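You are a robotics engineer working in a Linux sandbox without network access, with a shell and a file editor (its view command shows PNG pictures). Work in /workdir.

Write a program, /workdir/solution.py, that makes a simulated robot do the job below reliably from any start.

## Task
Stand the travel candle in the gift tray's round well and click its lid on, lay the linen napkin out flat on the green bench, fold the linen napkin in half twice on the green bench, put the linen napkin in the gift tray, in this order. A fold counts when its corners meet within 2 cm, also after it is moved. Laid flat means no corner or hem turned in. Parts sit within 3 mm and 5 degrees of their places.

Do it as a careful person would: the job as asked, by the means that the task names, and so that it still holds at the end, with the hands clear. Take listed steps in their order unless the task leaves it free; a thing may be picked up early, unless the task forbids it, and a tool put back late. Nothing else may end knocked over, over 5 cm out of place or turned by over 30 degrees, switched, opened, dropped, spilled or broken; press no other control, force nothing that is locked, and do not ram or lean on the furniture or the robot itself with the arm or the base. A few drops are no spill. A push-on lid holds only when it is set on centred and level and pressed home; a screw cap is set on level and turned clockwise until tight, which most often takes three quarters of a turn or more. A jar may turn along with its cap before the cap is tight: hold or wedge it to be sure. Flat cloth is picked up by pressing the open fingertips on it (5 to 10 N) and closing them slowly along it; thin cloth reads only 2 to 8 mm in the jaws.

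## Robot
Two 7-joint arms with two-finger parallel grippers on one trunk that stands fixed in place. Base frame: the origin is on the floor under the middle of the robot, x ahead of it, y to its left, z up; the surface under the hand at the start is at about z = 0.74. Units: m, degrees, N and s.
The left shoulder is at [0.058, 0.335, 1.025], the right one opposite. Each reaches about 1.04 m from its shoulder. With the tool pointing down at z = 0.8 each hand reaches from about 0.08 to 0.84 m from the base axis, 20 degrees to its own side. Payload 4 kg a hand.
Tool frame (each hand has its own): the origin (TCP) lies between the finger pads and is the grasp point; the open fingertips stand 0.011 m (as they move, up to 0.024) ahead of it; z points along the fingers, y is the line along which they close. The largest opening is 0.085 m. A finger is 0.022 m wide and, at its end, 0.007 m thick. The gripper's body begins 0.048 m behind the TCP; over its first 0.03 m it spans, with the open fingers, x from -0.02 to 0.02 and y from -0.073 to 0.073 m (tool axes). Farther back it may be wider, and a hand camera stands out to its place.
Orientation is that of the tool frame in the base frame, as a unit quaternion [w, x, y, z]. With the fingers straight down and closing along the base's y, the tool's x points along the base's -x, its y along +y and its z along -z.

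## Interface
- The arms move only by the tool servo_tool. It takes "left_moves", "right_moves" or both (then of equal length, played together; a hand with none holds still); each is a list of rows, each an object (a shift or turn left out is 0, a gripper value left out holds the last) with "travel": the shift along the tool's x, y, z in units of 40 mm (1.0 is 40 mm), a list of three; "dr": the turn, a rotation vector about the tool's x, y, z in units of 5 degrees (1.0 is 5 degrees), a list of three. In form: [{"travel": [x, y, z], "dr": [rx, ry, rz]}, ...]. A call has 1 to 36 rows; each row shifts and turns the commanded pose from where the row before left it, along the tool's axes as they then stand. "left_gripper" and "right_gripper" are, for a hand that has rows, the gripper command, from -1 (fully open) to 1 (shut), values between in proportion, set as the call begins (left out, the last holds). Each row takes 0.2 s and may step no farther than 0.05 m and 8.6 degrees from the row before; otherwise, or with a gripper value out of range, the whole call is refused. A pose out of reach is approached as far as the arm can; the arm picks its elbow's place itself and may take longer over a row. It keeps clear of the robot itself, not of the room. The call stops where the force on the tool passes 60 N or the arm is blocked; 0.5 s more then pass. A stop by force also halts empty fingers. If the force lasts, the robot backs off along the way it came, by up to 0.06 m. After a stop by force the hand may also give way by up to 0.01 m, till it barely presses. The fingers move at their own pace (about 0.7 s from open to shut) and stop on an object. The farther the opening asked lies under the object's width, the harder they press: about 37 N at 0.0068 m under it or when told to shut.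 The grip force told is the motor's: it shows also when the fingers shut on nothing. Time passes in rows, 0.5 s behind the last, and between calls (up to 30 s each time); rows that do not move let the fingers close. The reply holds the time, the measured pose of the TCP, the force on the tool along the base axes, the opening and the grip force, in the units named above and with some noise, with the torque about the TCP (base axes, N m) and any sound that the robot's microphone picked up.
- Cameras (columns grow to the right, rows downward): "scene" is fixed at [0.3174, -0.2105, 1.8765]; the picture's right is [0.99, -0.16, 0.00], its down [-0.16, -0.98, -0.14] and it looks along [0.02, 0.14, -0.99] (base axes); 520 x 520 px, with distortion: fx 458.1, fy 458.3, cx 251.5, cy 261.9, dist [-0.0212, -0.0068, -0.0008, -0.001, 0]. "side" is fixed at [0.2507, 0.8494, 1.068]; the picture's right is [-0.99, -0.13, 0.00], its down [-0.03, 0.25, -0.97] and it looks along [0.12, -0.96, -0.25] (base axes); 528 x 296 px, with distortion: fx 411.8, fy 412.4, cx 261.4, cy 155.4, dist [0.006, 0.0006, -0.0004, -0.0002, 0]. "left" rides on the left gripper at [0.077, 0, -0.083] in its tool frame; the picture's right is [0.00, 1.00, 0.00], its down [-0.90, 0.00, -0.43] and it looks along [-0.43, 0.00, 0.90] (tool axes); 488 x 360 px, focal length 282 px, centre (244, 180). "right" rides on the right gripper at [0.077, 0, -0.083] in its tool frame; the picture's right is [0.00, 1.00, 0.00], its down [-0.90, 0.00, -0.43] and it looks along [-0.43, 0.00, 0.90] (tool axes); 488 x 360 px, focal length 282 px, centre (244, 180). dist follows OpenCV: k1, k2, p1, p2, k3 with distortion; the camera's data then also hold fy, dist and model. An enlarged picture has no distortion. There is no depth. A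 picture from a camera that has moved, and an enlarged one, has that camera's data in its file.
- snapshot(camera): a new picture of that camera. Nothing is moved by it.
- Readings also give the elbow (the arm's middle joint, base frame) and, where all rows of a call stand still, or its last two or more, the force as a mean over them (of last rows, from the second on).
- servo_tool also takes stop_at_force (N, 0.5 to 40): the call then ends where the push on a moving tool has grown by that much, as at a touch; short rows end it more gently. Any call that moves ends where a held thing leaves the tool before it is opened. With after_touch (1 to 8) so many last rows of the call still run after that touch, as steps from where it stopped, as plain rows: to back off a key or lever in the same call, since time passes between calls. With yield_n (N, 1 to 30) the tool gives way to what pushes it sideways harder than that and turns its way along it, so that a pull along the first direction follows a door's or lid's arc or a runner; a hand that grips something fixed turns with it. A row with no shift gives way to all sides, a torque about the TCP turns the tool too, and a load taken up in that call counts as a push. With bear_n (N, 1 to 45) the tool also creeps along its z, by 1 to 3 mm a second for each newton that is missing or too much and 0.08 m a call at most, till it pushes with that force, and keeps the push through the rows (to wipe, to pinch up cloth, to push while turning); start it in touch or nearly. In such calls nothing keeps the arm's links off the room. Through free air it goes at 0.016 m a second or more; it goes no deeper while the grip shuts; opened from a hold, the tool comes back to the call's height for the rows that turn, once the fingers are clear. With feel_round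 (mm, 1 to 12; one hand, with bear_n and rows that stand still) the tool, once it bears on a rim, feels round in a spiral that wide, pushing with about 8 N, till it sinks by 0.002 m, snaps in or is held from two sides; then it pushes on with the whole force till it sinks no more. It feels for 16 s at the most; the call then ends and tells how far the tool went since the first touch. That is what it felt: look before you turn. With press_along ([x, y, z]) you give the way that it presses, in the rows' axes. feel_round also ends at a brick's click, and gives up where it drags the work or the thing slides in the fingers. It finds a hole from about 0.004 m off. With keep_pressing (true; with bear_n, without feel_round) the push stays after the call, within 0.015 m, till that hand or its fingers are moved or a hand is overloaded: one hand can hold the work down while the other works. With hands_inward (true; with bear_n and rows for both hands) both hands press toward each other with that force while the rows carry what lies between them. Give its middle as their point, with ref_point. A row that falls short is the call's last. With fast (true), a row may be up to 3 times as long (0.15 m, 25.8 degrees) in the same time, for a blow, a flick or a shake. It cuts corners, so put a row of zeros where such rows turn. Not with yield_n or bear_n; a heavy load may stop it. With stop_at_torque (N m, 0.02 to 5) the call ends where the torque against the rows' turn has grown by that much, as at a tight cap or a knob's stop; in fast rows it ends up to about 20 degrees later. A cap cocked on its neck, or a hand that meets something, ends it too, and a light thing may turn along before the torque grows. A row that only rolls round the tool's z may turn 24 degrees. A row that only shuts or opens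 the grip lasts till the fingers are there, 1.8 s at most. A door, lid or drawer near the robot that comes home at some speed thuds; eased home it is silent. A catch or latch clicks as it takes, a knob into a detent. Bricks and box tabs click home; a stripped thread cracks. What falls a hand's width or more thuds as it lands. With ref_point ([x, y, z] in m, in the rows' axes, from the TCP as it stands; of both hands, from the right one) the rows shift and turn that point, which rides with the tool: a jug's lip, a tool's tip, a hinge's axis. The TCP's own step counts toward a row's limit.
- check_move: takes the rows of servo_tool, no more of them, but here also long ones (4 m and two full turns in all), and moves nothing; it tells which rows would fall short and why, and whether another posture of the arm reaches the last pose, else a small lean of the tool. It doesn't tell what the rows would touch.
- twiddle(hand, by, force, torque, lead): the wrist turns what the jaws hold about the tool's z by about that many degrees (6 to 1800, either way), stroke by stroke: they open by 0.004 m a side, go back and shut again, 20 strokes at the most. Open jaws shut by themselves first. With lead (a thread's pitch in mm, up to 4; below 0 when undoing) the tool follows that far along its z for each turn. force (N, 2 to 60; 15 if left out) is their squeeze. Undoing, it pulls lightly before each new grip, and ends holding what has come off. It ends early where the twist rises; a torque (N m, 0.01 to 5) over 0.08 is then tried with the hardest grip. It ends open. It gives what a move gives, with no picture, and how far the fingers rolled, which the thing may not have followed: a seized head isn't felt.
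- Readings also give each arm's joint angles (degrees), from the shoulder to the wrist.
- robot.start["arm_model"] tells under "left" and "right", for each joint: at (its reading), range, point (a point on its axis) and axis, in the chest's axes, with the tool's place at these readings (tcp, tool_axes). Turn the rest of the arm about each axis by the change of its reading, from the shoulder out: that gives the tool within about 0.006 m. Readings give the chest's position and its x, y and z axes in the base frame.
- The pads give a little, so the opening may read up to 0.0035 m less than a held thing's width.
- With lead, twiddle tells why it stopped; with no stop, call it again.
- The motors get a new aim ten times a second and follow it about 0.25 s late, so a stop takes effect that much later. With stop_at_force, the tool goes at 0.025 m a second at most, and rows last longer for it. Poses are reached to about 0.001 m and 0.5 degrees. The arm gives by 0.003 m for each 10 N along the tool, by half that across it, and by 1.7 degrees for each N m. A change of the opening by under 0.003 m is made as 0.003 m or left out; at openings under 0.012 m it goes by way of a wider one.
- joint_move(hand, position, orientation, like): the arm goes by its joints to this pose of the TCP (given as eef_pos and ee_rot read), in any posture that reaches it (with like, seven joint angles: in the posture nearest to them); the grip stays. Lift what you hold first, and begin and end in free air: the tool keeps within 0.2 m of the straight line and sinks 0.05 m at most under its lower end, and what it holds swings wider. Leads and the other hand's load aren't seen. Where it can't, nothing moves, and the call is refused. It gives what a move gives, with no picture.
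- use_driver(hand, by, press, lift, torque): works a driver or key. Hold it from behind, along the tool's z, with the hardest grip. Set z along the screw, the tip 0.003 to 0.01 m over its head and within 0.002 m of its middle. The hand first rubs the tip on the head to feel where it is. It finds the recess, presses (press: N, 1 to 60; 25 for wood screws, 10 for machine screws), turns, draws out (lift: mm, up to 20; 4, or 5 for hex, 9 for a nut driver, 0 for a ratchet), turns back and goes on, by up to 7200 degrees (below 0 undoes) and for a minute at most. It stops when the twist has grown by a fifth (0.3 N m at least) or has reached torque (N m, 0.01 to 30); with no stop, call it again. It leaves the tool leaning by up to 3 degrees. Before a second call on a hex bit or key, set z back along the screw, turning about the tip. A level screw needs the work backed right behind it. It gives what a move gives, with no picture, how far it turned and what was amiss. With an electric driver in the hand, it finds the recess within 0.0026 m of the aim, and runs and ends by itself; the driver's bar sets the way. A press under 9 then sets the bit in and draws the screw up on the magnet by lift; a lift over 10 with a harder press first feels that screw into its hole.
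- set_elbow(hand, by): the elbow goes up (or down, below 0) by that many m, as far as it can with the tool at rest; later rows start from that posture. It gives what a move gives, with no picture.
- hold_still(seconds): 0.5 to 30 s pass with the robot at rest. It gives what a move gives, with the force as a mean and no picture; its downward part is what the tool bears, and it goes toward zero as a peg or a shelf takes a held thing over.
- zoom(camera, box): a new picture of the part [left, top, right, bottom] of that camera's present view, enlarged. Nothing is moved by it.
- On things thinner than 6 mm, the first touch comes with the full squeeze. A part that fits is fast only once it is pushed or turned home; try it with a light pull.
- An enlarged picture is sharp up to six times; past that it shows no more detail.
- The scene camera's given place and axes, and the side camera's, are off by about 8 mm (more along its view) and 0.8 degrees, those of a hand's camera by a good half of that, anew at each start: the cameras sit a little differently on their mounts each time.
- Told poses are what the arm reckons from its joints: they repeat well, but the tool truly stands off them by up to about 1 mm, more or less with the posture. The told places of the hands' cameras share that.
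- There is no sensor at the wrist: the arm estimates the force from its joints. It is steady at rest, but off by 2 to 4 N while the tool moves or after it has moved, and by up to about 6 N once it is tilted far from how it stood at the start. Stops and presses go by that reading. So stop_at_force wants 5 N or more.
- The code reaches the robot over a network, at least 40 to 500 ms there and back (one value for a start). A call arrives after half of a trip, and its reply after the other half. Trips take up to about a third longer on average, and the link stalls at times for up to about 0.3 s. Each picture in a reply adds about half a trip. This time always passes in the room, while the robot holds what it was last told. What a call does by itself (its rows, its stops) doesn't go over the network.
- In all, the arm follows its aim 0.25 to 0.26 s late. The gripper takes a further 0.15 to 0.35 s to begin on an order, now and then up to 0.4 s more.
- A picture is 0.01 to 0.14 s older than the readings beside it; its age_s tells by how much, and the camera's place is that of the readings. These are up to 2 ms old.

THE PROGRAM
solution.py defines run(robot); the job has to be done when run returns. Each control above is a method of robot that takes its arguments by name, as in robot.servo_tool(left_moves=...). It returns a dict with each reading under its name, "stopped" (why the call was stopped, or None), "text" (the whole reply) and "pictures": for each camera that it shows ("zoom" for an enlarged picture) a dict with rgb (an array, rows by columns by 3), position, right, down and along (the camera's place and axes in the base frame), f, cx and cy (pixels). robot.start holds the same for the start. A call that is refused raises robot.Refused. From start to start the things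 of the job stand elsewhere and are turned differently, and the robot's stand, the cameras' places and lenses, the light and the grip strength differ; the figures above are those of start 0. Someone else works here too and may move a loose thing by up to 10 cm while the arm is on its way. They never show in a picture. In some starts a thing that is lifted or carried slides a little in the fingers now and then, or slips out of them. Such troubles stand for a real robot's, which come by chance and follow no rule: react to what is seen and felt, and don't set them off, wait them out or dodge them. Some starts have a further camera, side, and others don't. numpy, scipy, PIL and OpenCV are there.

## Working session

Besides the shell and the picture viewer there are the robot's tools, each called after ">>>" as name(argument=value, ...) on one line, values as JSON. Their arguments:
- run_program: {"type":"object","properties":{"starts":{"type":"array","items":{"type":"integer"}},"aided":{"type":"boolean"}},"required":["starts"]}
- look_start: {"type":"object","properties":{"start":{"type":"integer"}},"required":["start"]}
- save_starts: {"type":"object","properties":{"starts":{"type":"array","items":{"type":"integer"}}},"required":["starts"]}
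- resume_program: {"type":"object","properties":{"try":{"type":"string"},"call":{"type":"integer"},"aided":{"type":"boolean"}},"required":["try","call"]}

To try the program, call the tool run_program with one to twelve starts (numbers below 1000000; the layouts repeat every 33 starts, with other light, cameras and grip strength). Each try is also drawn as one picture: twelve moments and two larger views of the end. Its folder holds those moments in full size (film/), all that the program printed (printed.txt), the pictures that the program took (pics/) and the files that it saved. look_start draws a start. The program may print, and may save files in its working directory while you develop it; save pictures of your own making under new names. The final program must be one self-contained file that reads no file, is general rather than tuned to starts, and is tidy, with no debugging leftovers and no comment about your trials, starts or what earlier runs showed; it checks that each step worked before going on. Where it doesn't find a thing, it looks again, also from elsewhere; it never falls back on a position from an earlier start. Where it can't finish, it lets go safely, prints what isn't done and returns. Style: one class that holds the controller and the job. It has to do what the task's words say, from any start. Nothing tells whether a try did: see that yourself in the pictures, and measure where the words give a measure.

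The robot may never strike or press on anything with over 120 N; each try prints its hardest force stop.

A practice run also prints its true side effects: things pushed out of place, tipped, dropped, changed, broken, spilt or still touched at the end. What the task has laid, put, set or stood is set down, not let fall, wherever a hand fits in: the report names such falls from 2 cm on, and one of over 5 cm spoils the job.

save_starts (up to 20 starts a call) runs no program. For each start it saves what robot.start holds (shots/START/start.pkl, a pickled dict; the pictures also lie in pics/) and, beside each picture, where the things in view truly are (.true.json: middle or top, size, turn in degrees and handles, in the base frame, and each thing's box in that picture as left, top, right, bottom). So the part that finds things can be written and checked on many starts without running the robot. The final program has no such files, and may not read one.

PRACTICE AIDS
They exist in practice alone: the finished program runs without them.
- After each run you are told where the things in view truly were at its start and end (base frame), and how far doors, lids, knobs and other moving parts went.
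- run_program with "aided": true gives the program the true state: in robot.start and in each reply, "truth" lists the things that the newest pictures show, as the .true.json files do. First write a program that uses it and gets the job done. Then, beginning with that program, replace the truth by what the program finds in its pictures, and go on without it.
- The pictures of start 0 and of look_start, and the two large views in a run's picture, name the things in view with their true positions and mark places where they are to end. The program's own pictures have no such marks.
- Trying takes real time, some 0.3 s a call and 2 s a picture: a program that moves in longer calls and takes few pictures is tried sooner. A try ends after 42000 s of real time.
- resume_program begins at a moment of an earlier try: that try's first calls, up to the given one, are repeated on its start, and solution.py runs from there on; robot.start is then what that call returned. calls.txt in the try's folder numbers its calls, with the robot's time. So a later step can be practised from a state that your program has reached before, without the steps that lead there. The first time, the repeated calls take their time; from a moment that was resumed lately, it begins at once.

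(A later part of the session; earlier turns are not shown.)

>>> run_program(starts=[958,985,964,973,962,967,960,983,965,970,969,988], aided=true)

```text
start 958: the program ran to its end; ended at 2022 s after 842 calls; force stops 0; side effects: none; picture: runs/025_start958/film.png
truly, at the start (base frame, m): travel candle middle [0.522, 0.379, 0.76], turned 34.0 degrees; travel candle lid middle [0.527, 0.219, 0.746], turned 74.0 degrees; linen napkin middle [0.778, 0.262, 0.762], its own corners [[0.669, 0.28, 0.746], [0.752, 0.202, 0.741], [0.735, 0.194, 0.748], [0.864, 0.357, 0.741]], 24% lying open; green bench top [0.794, 0.0, 0.74], turned -90.0 degrees; gift tray top [0.682, -0.335, 0.745], turned -90.0 degrees; gift tray middle [0.649, -0.335, 0.752], turned -90.0 degrees
truly, at the end (base frame, m): travel candle middle [0.538, -0.335, 0.768], turned -16.0 degrees; travel candle lid middle [0.538, -0.335, 0.784], turned 75.0 degrees; linen napkin middle [0.742, -0.006, 0.743], its own corners [[0.589, -0.179, 0.741], [0.583, 0.154, 0.748], [0.865, 0.16, 0.741], [0.866, -0.16, 0.741]], 87% lying open; green bench top [0.794, 0.0, 0.74], turned -90.0 degrees; gift tray top [0.682, -0.335, 0.745], turned -90.0 degrees; gift tray middle [0.649, -0.335, 0.752], turned -90.0 degrees
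Stopped: the napkin does not come to lie flat. Not done: lay the napkin flat, fold it twice and put it in the tray.

start 985: the program ran to its end; ended at 1838 s after 798 calls; force stops 0; side effects: none; picture: runs/025_start985/film.png
truly, at the start (base frame, m): travel candle middle [0.645, 0.188, 0.76], turned -52.0 degrees; travel candle lid middle [0.541, 0.301, 0.746], turned 0.0 degrees; linen napkin middle [0.802, 0.305, 0.761], its own corners [[0.704, 0.338, 0.744], [0.718, 0.245, 0.741], [0.767, 0.237, 0.775], [0.918, 0.377, 0.741]], 23% lying open; green bench top [0.794, 0.0, 0.74], turned -90.0 degrees; gift tray top [0.682, -0.335, 0.745], turned -90.0 degrees; gift tray middle [0.649, -0.335, 0.752], turned -90.0 degrees
truly, at the end (base frame, m): travel candle middle [0.539, -0.335, 0.768], turned -51.0 degrees; travel candle lid middle [0.539, -0.335, 0.784], turned 1.0 degrees; linen napkin middle [0.868, 0.041, 0.748], its own corners [[0.846, 0.155, 0.741], [0.847, -0.137, 0.741], [0.75, -0.067, 0.741], [0.94, 0.095, 0.757]], 37% lying open; green bench top [0.794, 0.0, 0.74], turned -90.0 degrees; gift tray top [0.682, -0.335, 0.745], turned -90.0 degrees; gift tray middle [0.649, -0.335, 0.752], turned -90.0 degrees
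Stopped: the napkin does not come to lie flat. Not done: lay the napkin flat, fold it twice and put it in the tray.

start 964: the program ran to its end; ended at 2199 s after 925 calls; force stops 0; side effects: none; picture: runs/025_start964/film.png
truly, at the start (base frame, m): travel candle middle [0.534, 0.303, 0.76], turned -44.0 degrees; travel candle lid middle [0.562, 0.196, 0.746], turned 165.0 degrees; linen napkin middle [0.726, 0.33, 0.759], its own corners [[0.629, 0.375, 0.741], [0.655, 0.278, 0.741], [0.677, 0.245, 0.743], [0.867, 0.348, 0.741]], 25% lying open; green bench top [0.744, 0.05, 0.74], turned -90.0 degrees; gift tray top [0.632, -0.285, 0.745], turned -90.0 degrees
truly, at the end (base frame, m): travel candle middle [0.488, -0.284, 0.768], turned -44.0 degrees; travel candle lid middle [0.488, -0.284, 0.784], turned 165.0 degrees; linen napkin middle [0.599, 0.082, 0.747], its own corners [[0.759, 0.163, 0.759], [0.722, -0.04, 0.756], [0.432, -0.068, 0.741], [0.512, 0.2, 0.742]], 71% lying open; green bench top [0.744, 0.05, 0.74], turned -90.0 degrees; gift tray top [0.632, -0.285, 0.745], turned -90.0 degrees; gift tray middle [0.599, -0.285, 0.752], turned -90.0 degrees
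Stopped: the napkin does not come to lie flat. Not done: lay the napkin flat, fold it twice and put it in the tray.

start 973: the program ran to its end; ended at 1861 s after 809 calls; force stops 0; side effects: none; picture: runs/025_start973/film.png
truly, at the start (base frame, m): travel candle middle [0.622, 0.247, 0.76], turned 171.0 degrees; travel candle lid middle [0.495, -0.01, 0.746], turned 18.0 degrees; linen napkin middle [0.701, 0.162, 0.763], its own corners [[0.622, 0.193, 0.748], [0.639, 0.092, 0.741], [0.672, 0.086, 0.741], [0.794, 0.272, 0.741]], 22% lying open; green bench top [0.744, -0.15, 0.74], turned -90.0 degrees; gift tray top [0.632, -0.485, 0.745], turned -90.0 degrees; gift tray middle [0.599, -0.485, 0.752], turned -90.0 degrees
truly, at the end (base frame, m): travel candle middle [0.488, -0.486, 0.768], turned 100.0 degrees; travel candle lid middle [0.488, -0.486, 0.784], turned -36.0 degrees; linen napkin middle [0.633, -0.479, 0.749], its own corners [[0.563, -0.39, 0.751], [0.575, -0.397, 0.752], [0.553, -0.402, 0.746], [0.553, -0.398, 0.749]], 26% lying open; green bench top [0.744, -0.15, 0.74], turned -90.0 degrees; gift tray top [0.631, -0.485, 0.745], turned -90.0 degrees; gift tray middle [0.598, -0.485, 0.752], turned -90.0 degrees
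The candle stands closed in the well, and the napkin lies folded in the tray.

start 962: the program ran to its end; ended at 1882 s after 850 calls; force stops 0; side effects: none; picture: runs/025_start962/film.png
truly, at the start (base frame, m): travel candle middle [0.568, 0.113, 0.76], turned 24.0 degrees; travel candle lid middle [0.422, 0.201, 0.746], turned -15.0 degrees; linen napkin middle [0.697, 0.3, 0.762], its own corners [[0.602, 0.315, 0.753], [0.67, 0.239, 0.741], [0.683, 0.21, 0.792], [0.754, 0.43, 0.746]], 23% lying open; green bench top [0.694, 0.0, 0.74], turned -90.0 degrees; gift tray top [0.582, -0.335, 0.745], turned -90.0 degrees; gift tray middle [0.549, -0.335, 0.752], turned -90.0 degrees
truly, at the end (base frame, m): travel candle middle [0.439, -0.335, 0.768], turned 24.0 degrees; travel candle lid middle [0.439, -0.335, 0.784], turned -61.0 degrees; linen napkin middle [0.585, -0.327, 0.748], its own corners [[0.502, -0.252, 0.746], [0.512, -0.245, 0.746], [0.506, -0.247, 0.746], [0.507, -0.252, 0.748]], 26% lying open; green bench top [0.694, 0.0, 0.74], turned -90.0 degrees; gift tray top [0.582, -0.335, 0.745], turned -90.0 degrees; gift tray middle [0.549, -0.335, 0.752], turned -90.0 degrees
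The candle stands closed in the well, and the napkin lies folded in the tray.

start 967: the program ran to its end; ended at 1959 s after 798 calls; force stops 0; side effects: none; picture: runs/025_start967/film.png
truly, at the start (base frame, m): travel candle middle [0.526, 0.217, 0.76], turned 51.0 degrees; travel candle lid middle [0.473, -0.074, 0.746], turned 43.0 degrees; linen napkin middle [0.704, 0.079, 0.765], its own corners [[0.615, 0.118, 0.763], [0.635, 0.014, 0.741], [0.651, 0.006, 0.741], [0.826, 0.136, 0.741]], 21% lying open; green bench top [0.694, -0.2, 0.74], turned -90.0 degrees; gift tray top [0.582, -0.535, 0.745], turned -90.0 degrees; gift tray middle [0.549, -0.535, 0.752], turned -90.0 degrees
truly, at the end (base frame, m): travel candle middle [0.439, -0.535, 0.768], turned 52.0 degrees; travel candle lid middle [0.439, -0.535, 0.784], turned -7.0 degrees; linen napkin middle [0.614, -0.012, 0.742], its own corners [[0.781, 0.155, 0.741], [0.777, -0.177, 0.751], [0.451, -0.171, 0.749], [0.463, 0.151, 0.741]], 99% lying open; green bench top [0.694, -0.2, 0.74], turned -90.0 degrees; gift tray top [0.582, -0.535, 0.745], turned -90.0 degrees
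Stopped: the napkin does not come to lie flat. Not done: lay the napkin flat, fold it twice and put it in the tray.

start 960: the program ran to its end; ended at 1760 s after 648 calls; force stops 0; side effects: none; picture: runs/025_start960/film.png
truly, at the start (base frame, m): travel candle middle [0.489, 0.129, 0.76], turned 151.0 degrees; travel candle lid middle [0.388, 0.188, 0.746], turned -138.0 degrees; linen napkin middle [0.648, 0.233, 0.764], its own corners [[0.561, 0.265, 0.746], [0.607, 0.163, 0.741], [0.609, 0.166, 0.773], [0.731, 0.337, 0.741]], 21% lying open; green bench top [0.644, -0.05, 0.74], turned -90.0 degrees; gift tray top [0.532, -0.385, 0.745], turned -90.0 degrees; gift tray middle [0.499, -0.385, 0.752], turned -90.0 degrees
truly, at the end (base frame, m): travel candle middle [0.388, -0.385, 0.768], turned 101.0 degrees; travel candle lid middle [0.388, -0.385, 0.784], turned 171.0 degrees; linen napkin middle [0.585, 0.013, 0.747], its own corners [[0.365, -0.012, 0.76], [0.59, 0.002, 0.741], [0.772, -0.023, 0.744], [0.591, 0.001, 0.741]], 46% lying open; green bench top [0.644, -0.05, 0.74], turned -90.0 degrees; gift tray top [0.532, -0.385, 0.745], turned -90.0 degrees; gift tray middle [0.499, -0.385, 0.752], turned -90.0 degrees
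Stopped: the napkin does not come to lie flat. Not done: lay the napkin flat, fold it twice and put it in the tray.

start 983: the program ran to its end; ended at 1972 s after 792 calls; force stops 0; side effects: none; picture: runs/025_start983/film.png
truly, at the start (base frame, m): travel candle middle [0.435, 0.435, 0.76], turned 94.0 degrees; travel candle lid middle [0.494, 0.289, 0.746], turned 117.0 degrees; linen napkin middle [0.56, 0.493, 0.761], its own corners [[0.478, 0.55, 0.746], [0.485, 0.442, 0.741], [0.562, 0.402, 0.818], [0.675, 0.57, 0.741]], 23% lying open; green bench top [0.644, 0.15, 0.74], turned -90.0 degrees; gift tray top [0.532, -0.185, 0.745], turned -90.0 degrees; gift tray middle [0.499, -0.185, 0.752], turned -90.0 degrees
truly, at the end (base frame, m): travel candle middle [0.388, -0.186, 0.768], turned 94.0 degrees; travel candle lid middle [0.388, -0.186, 0.784], turned 121.0 degrees; linen napkin middle [0.537, -0.193, 0.749], its own corners [[0.519, -0.125, 0.753], [0.499, -0.106, 0.746], [0.466, -0.109, 0.746], [0.47, -0.117, 0.748]], 25% lying open; green bench top [0.644, 0.15, 0.74], turned -90.0 degrees; gift tray top [0.532, -0.185, 0.745], turned -90.0 degrees; gift tray middle [0.499, -0.185, 0.752], turned -90.0 degrees
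The candle stands closed in the well, and the napkin lies folded in the tray.

start 965: the program ran to its end; ended at 1928 s after 797 calls; force stops 0; side effects: none; picture: runs/025_start965/film.png
truly, at the start (base frame, m): travel candle middle [0.393, 0.324, 0.76], turned -44.0 degrees; travel candle lid middle [0.315, 0.14, 0.746], turned 135.0 degrees; linen napkin middle [0.575, 0.312, 0.767], its own corners [[0.475, 0.338, 0.753], [0.548, 0.24, 0.741], [0.557, 0.236, 0.77], [0.631, 0.428, 0.742]], 19% lying open; green bench top [0.594, 0.0, 0.74], turned -90.0 degrees; gift tray top [0.482, -0.335, 0.745], turned -90.0 degrees; gift tray middle [0.449, -0.335, 0.752], turned -90.0 degrees
truly, at the end (base frame, m): travel candle middle [0.338, -0.334, 0.768], turned -37.0 degrees; travel candle lid middle [0.338, -0.334, 0.784], turned 77.0 degrees; linen napkin middle [0.481, -0.323, 0.748], its own corners [[0.401, -0.246, 0.746], [0.405, -0.241, 0.749], [0.404, -0.241, 0.75], [0.405, -0.243, 0.752]], 27% lying open; green bench top [0.594, 0.0, 0.74], turned -90.0 degrees; gift tray top [0.482, -0.335, 0.745], turned -90.0 degrees; gift tray middle [0.449, -0.335, 0.752], turned -90.0 degrees
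The candle stands closed in the well, and the napkin lies folded in the tray.

start 970: the program ran to its end; ended at 2075 s after 883 calls; force stops 0; side effects: none; picture: runs/025_start970/film.png
truly, at the start (base frame, m): travel candle middle [0.332, -0.015, 0.76], turned -84.0 degrees; travel candle lid middle [0.39, 0.228, 0.746], turned -68.0 degrees; linen napkin middle [0.552, 0.179, 0.763], its own corners [[0.451, 0.208, 0.75], [0.503, 0.11, 0.741], [0.517, 0.117, 0.741], [0.659, 0.268, 0.741]], 21% lying open; green bench top [0.594, -0.1, 0.74], turned -90.0 degrees; gift tray top [0.482, -0.435, 0.745], turned -90.0 degrees; gift tray middle [0.449, -0.435, 0.752], turned -90.0 degrees
truly, at the end (base frame, m): travel candle middle [0.338, -0.436, 0.768], turned -131.0 degrees; travel candle lid middle [0.338, -0.436, 0.784], turned -118.0 degrees; linen napkin middle [0.479, 0.105, 0.742], its own corners [[0.314, -0.065, 0.742], [0.33, 0.266, 0.757], [0.606, 0.269, 0.741], [0.601, -0.009, 0.745]], 95% lying open; green bench top [0.594, -0.1, 0.74], turned -90.0 degrees; gift tray top [0.482, -0.435, 0.745], turned -90.0 degrees
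Stopped: the napkin does not come to lie flat. Not done: lay the napkin flat, fold it twice and put it in the tray.

start 969: the program ran to its end; ended at 1866 s after 814 calls; force stops 0; side effects: none; picture: runs/025_start969/film.png
truly, at the start (base frame, m): travel candle middle [0.268, 0.21, 0.76], turned 13.0 degrees; travel candle lid middle [0.429, 0.365, 0.746], turned 50.0 degrees; linen napkin middle [0.504, 0.224, 0.762], its own corners [[0.413, 0.261, 0.746], [0.47, 0.149, 0.741], [0.48, 0.164, 0.761], [0.592, 0.338, 0.741]], 21% lying open; green bench top [0.544, -0.05, 0.74], turned -90.0 degrees; gift tray top [0.432, -0.385, 0.745], turned -90.0 degrees; gift tray middle [0.399, -0.385, 0.752], turned -90.0 degrees
truly, at the end (base frame, m): travel candle middle [0.287, -0.385, 0.768], turned -38.0 degrees; travel candle lid middle [0.287, -0.385, 0.784], turned 53.0 degrees; linen napkin middle [0.486, 0.016, 0.743], its own corners [[0.347, -0.159, 0.747], [0.644, -0.14, 0.741], [0.633, 0.185, 0.741], [0.356, 0.135, 0.745]], 86% lying open; green bench top [0.544, -0.05, 0.74], turned -90.0 degrees; gift tray top [0.432, -0.385, 0.745], turned -90.0 degrees; gift tray middle [0.399, -0.385, 0.752], turned -90.0 degrees
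Stopped: the napkin does not come to lie flat. Not done: lay the napkin flat, fold it twice and put it in the tray.

start 988: the program ran to its end; ended at 1962 s after 743 calls; force stops 0; side effects: none; picture: runs/025_start988/film.png
truly, at the start (base frame, m): travel candle middle [0.329, 0.199, 0.76], turned -57.0 degrees; travel candle lid middle [0.352, 0.021, 0.746], turned -162.0 degrees; linen napkin middle [0.508, 0.269, 0.76], its own corners [[0.393, 0.287, 0.751], [0.475, 0.204, 0.741], [0.493, 0.17, 0.749], [0.563, 0.378, 0.741]], 26% lying open; green bench top [0.544, -0.05, 0.74], turned -90.0 degrees; gift tray top [0.432, -0.385, 0.745], turned -90.0 degrees; gift tray middle [0.399, -0.385, 0.752], turned -90.0 degrees
truly, at the end (base frame, m): travel candle middle [0.287, -0.386, 0.768], turned -106.0 degrees; travel candle lid middle [0.287, -0.386, 0.784], turned 148.0 degrees; linen napkin middle [0.704, -0.023, 0.748], its own corners [[0.701, -0.178, 0.748], [0.595, 0.038, 0.743], [0.661, 0.161, 0.741], [0.615, -0.005, 0.744]], 36% lying open; green bench top [0.544, -0.05, 0.74], turned -90.0 degrees; gift tray top [0.432, -0.385, 0.745], turned -90.0 degrees
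Stopped: the napkin does not come to lie flat. Not done: lay the napkin flat, fold it twice and put it in the tray.
```

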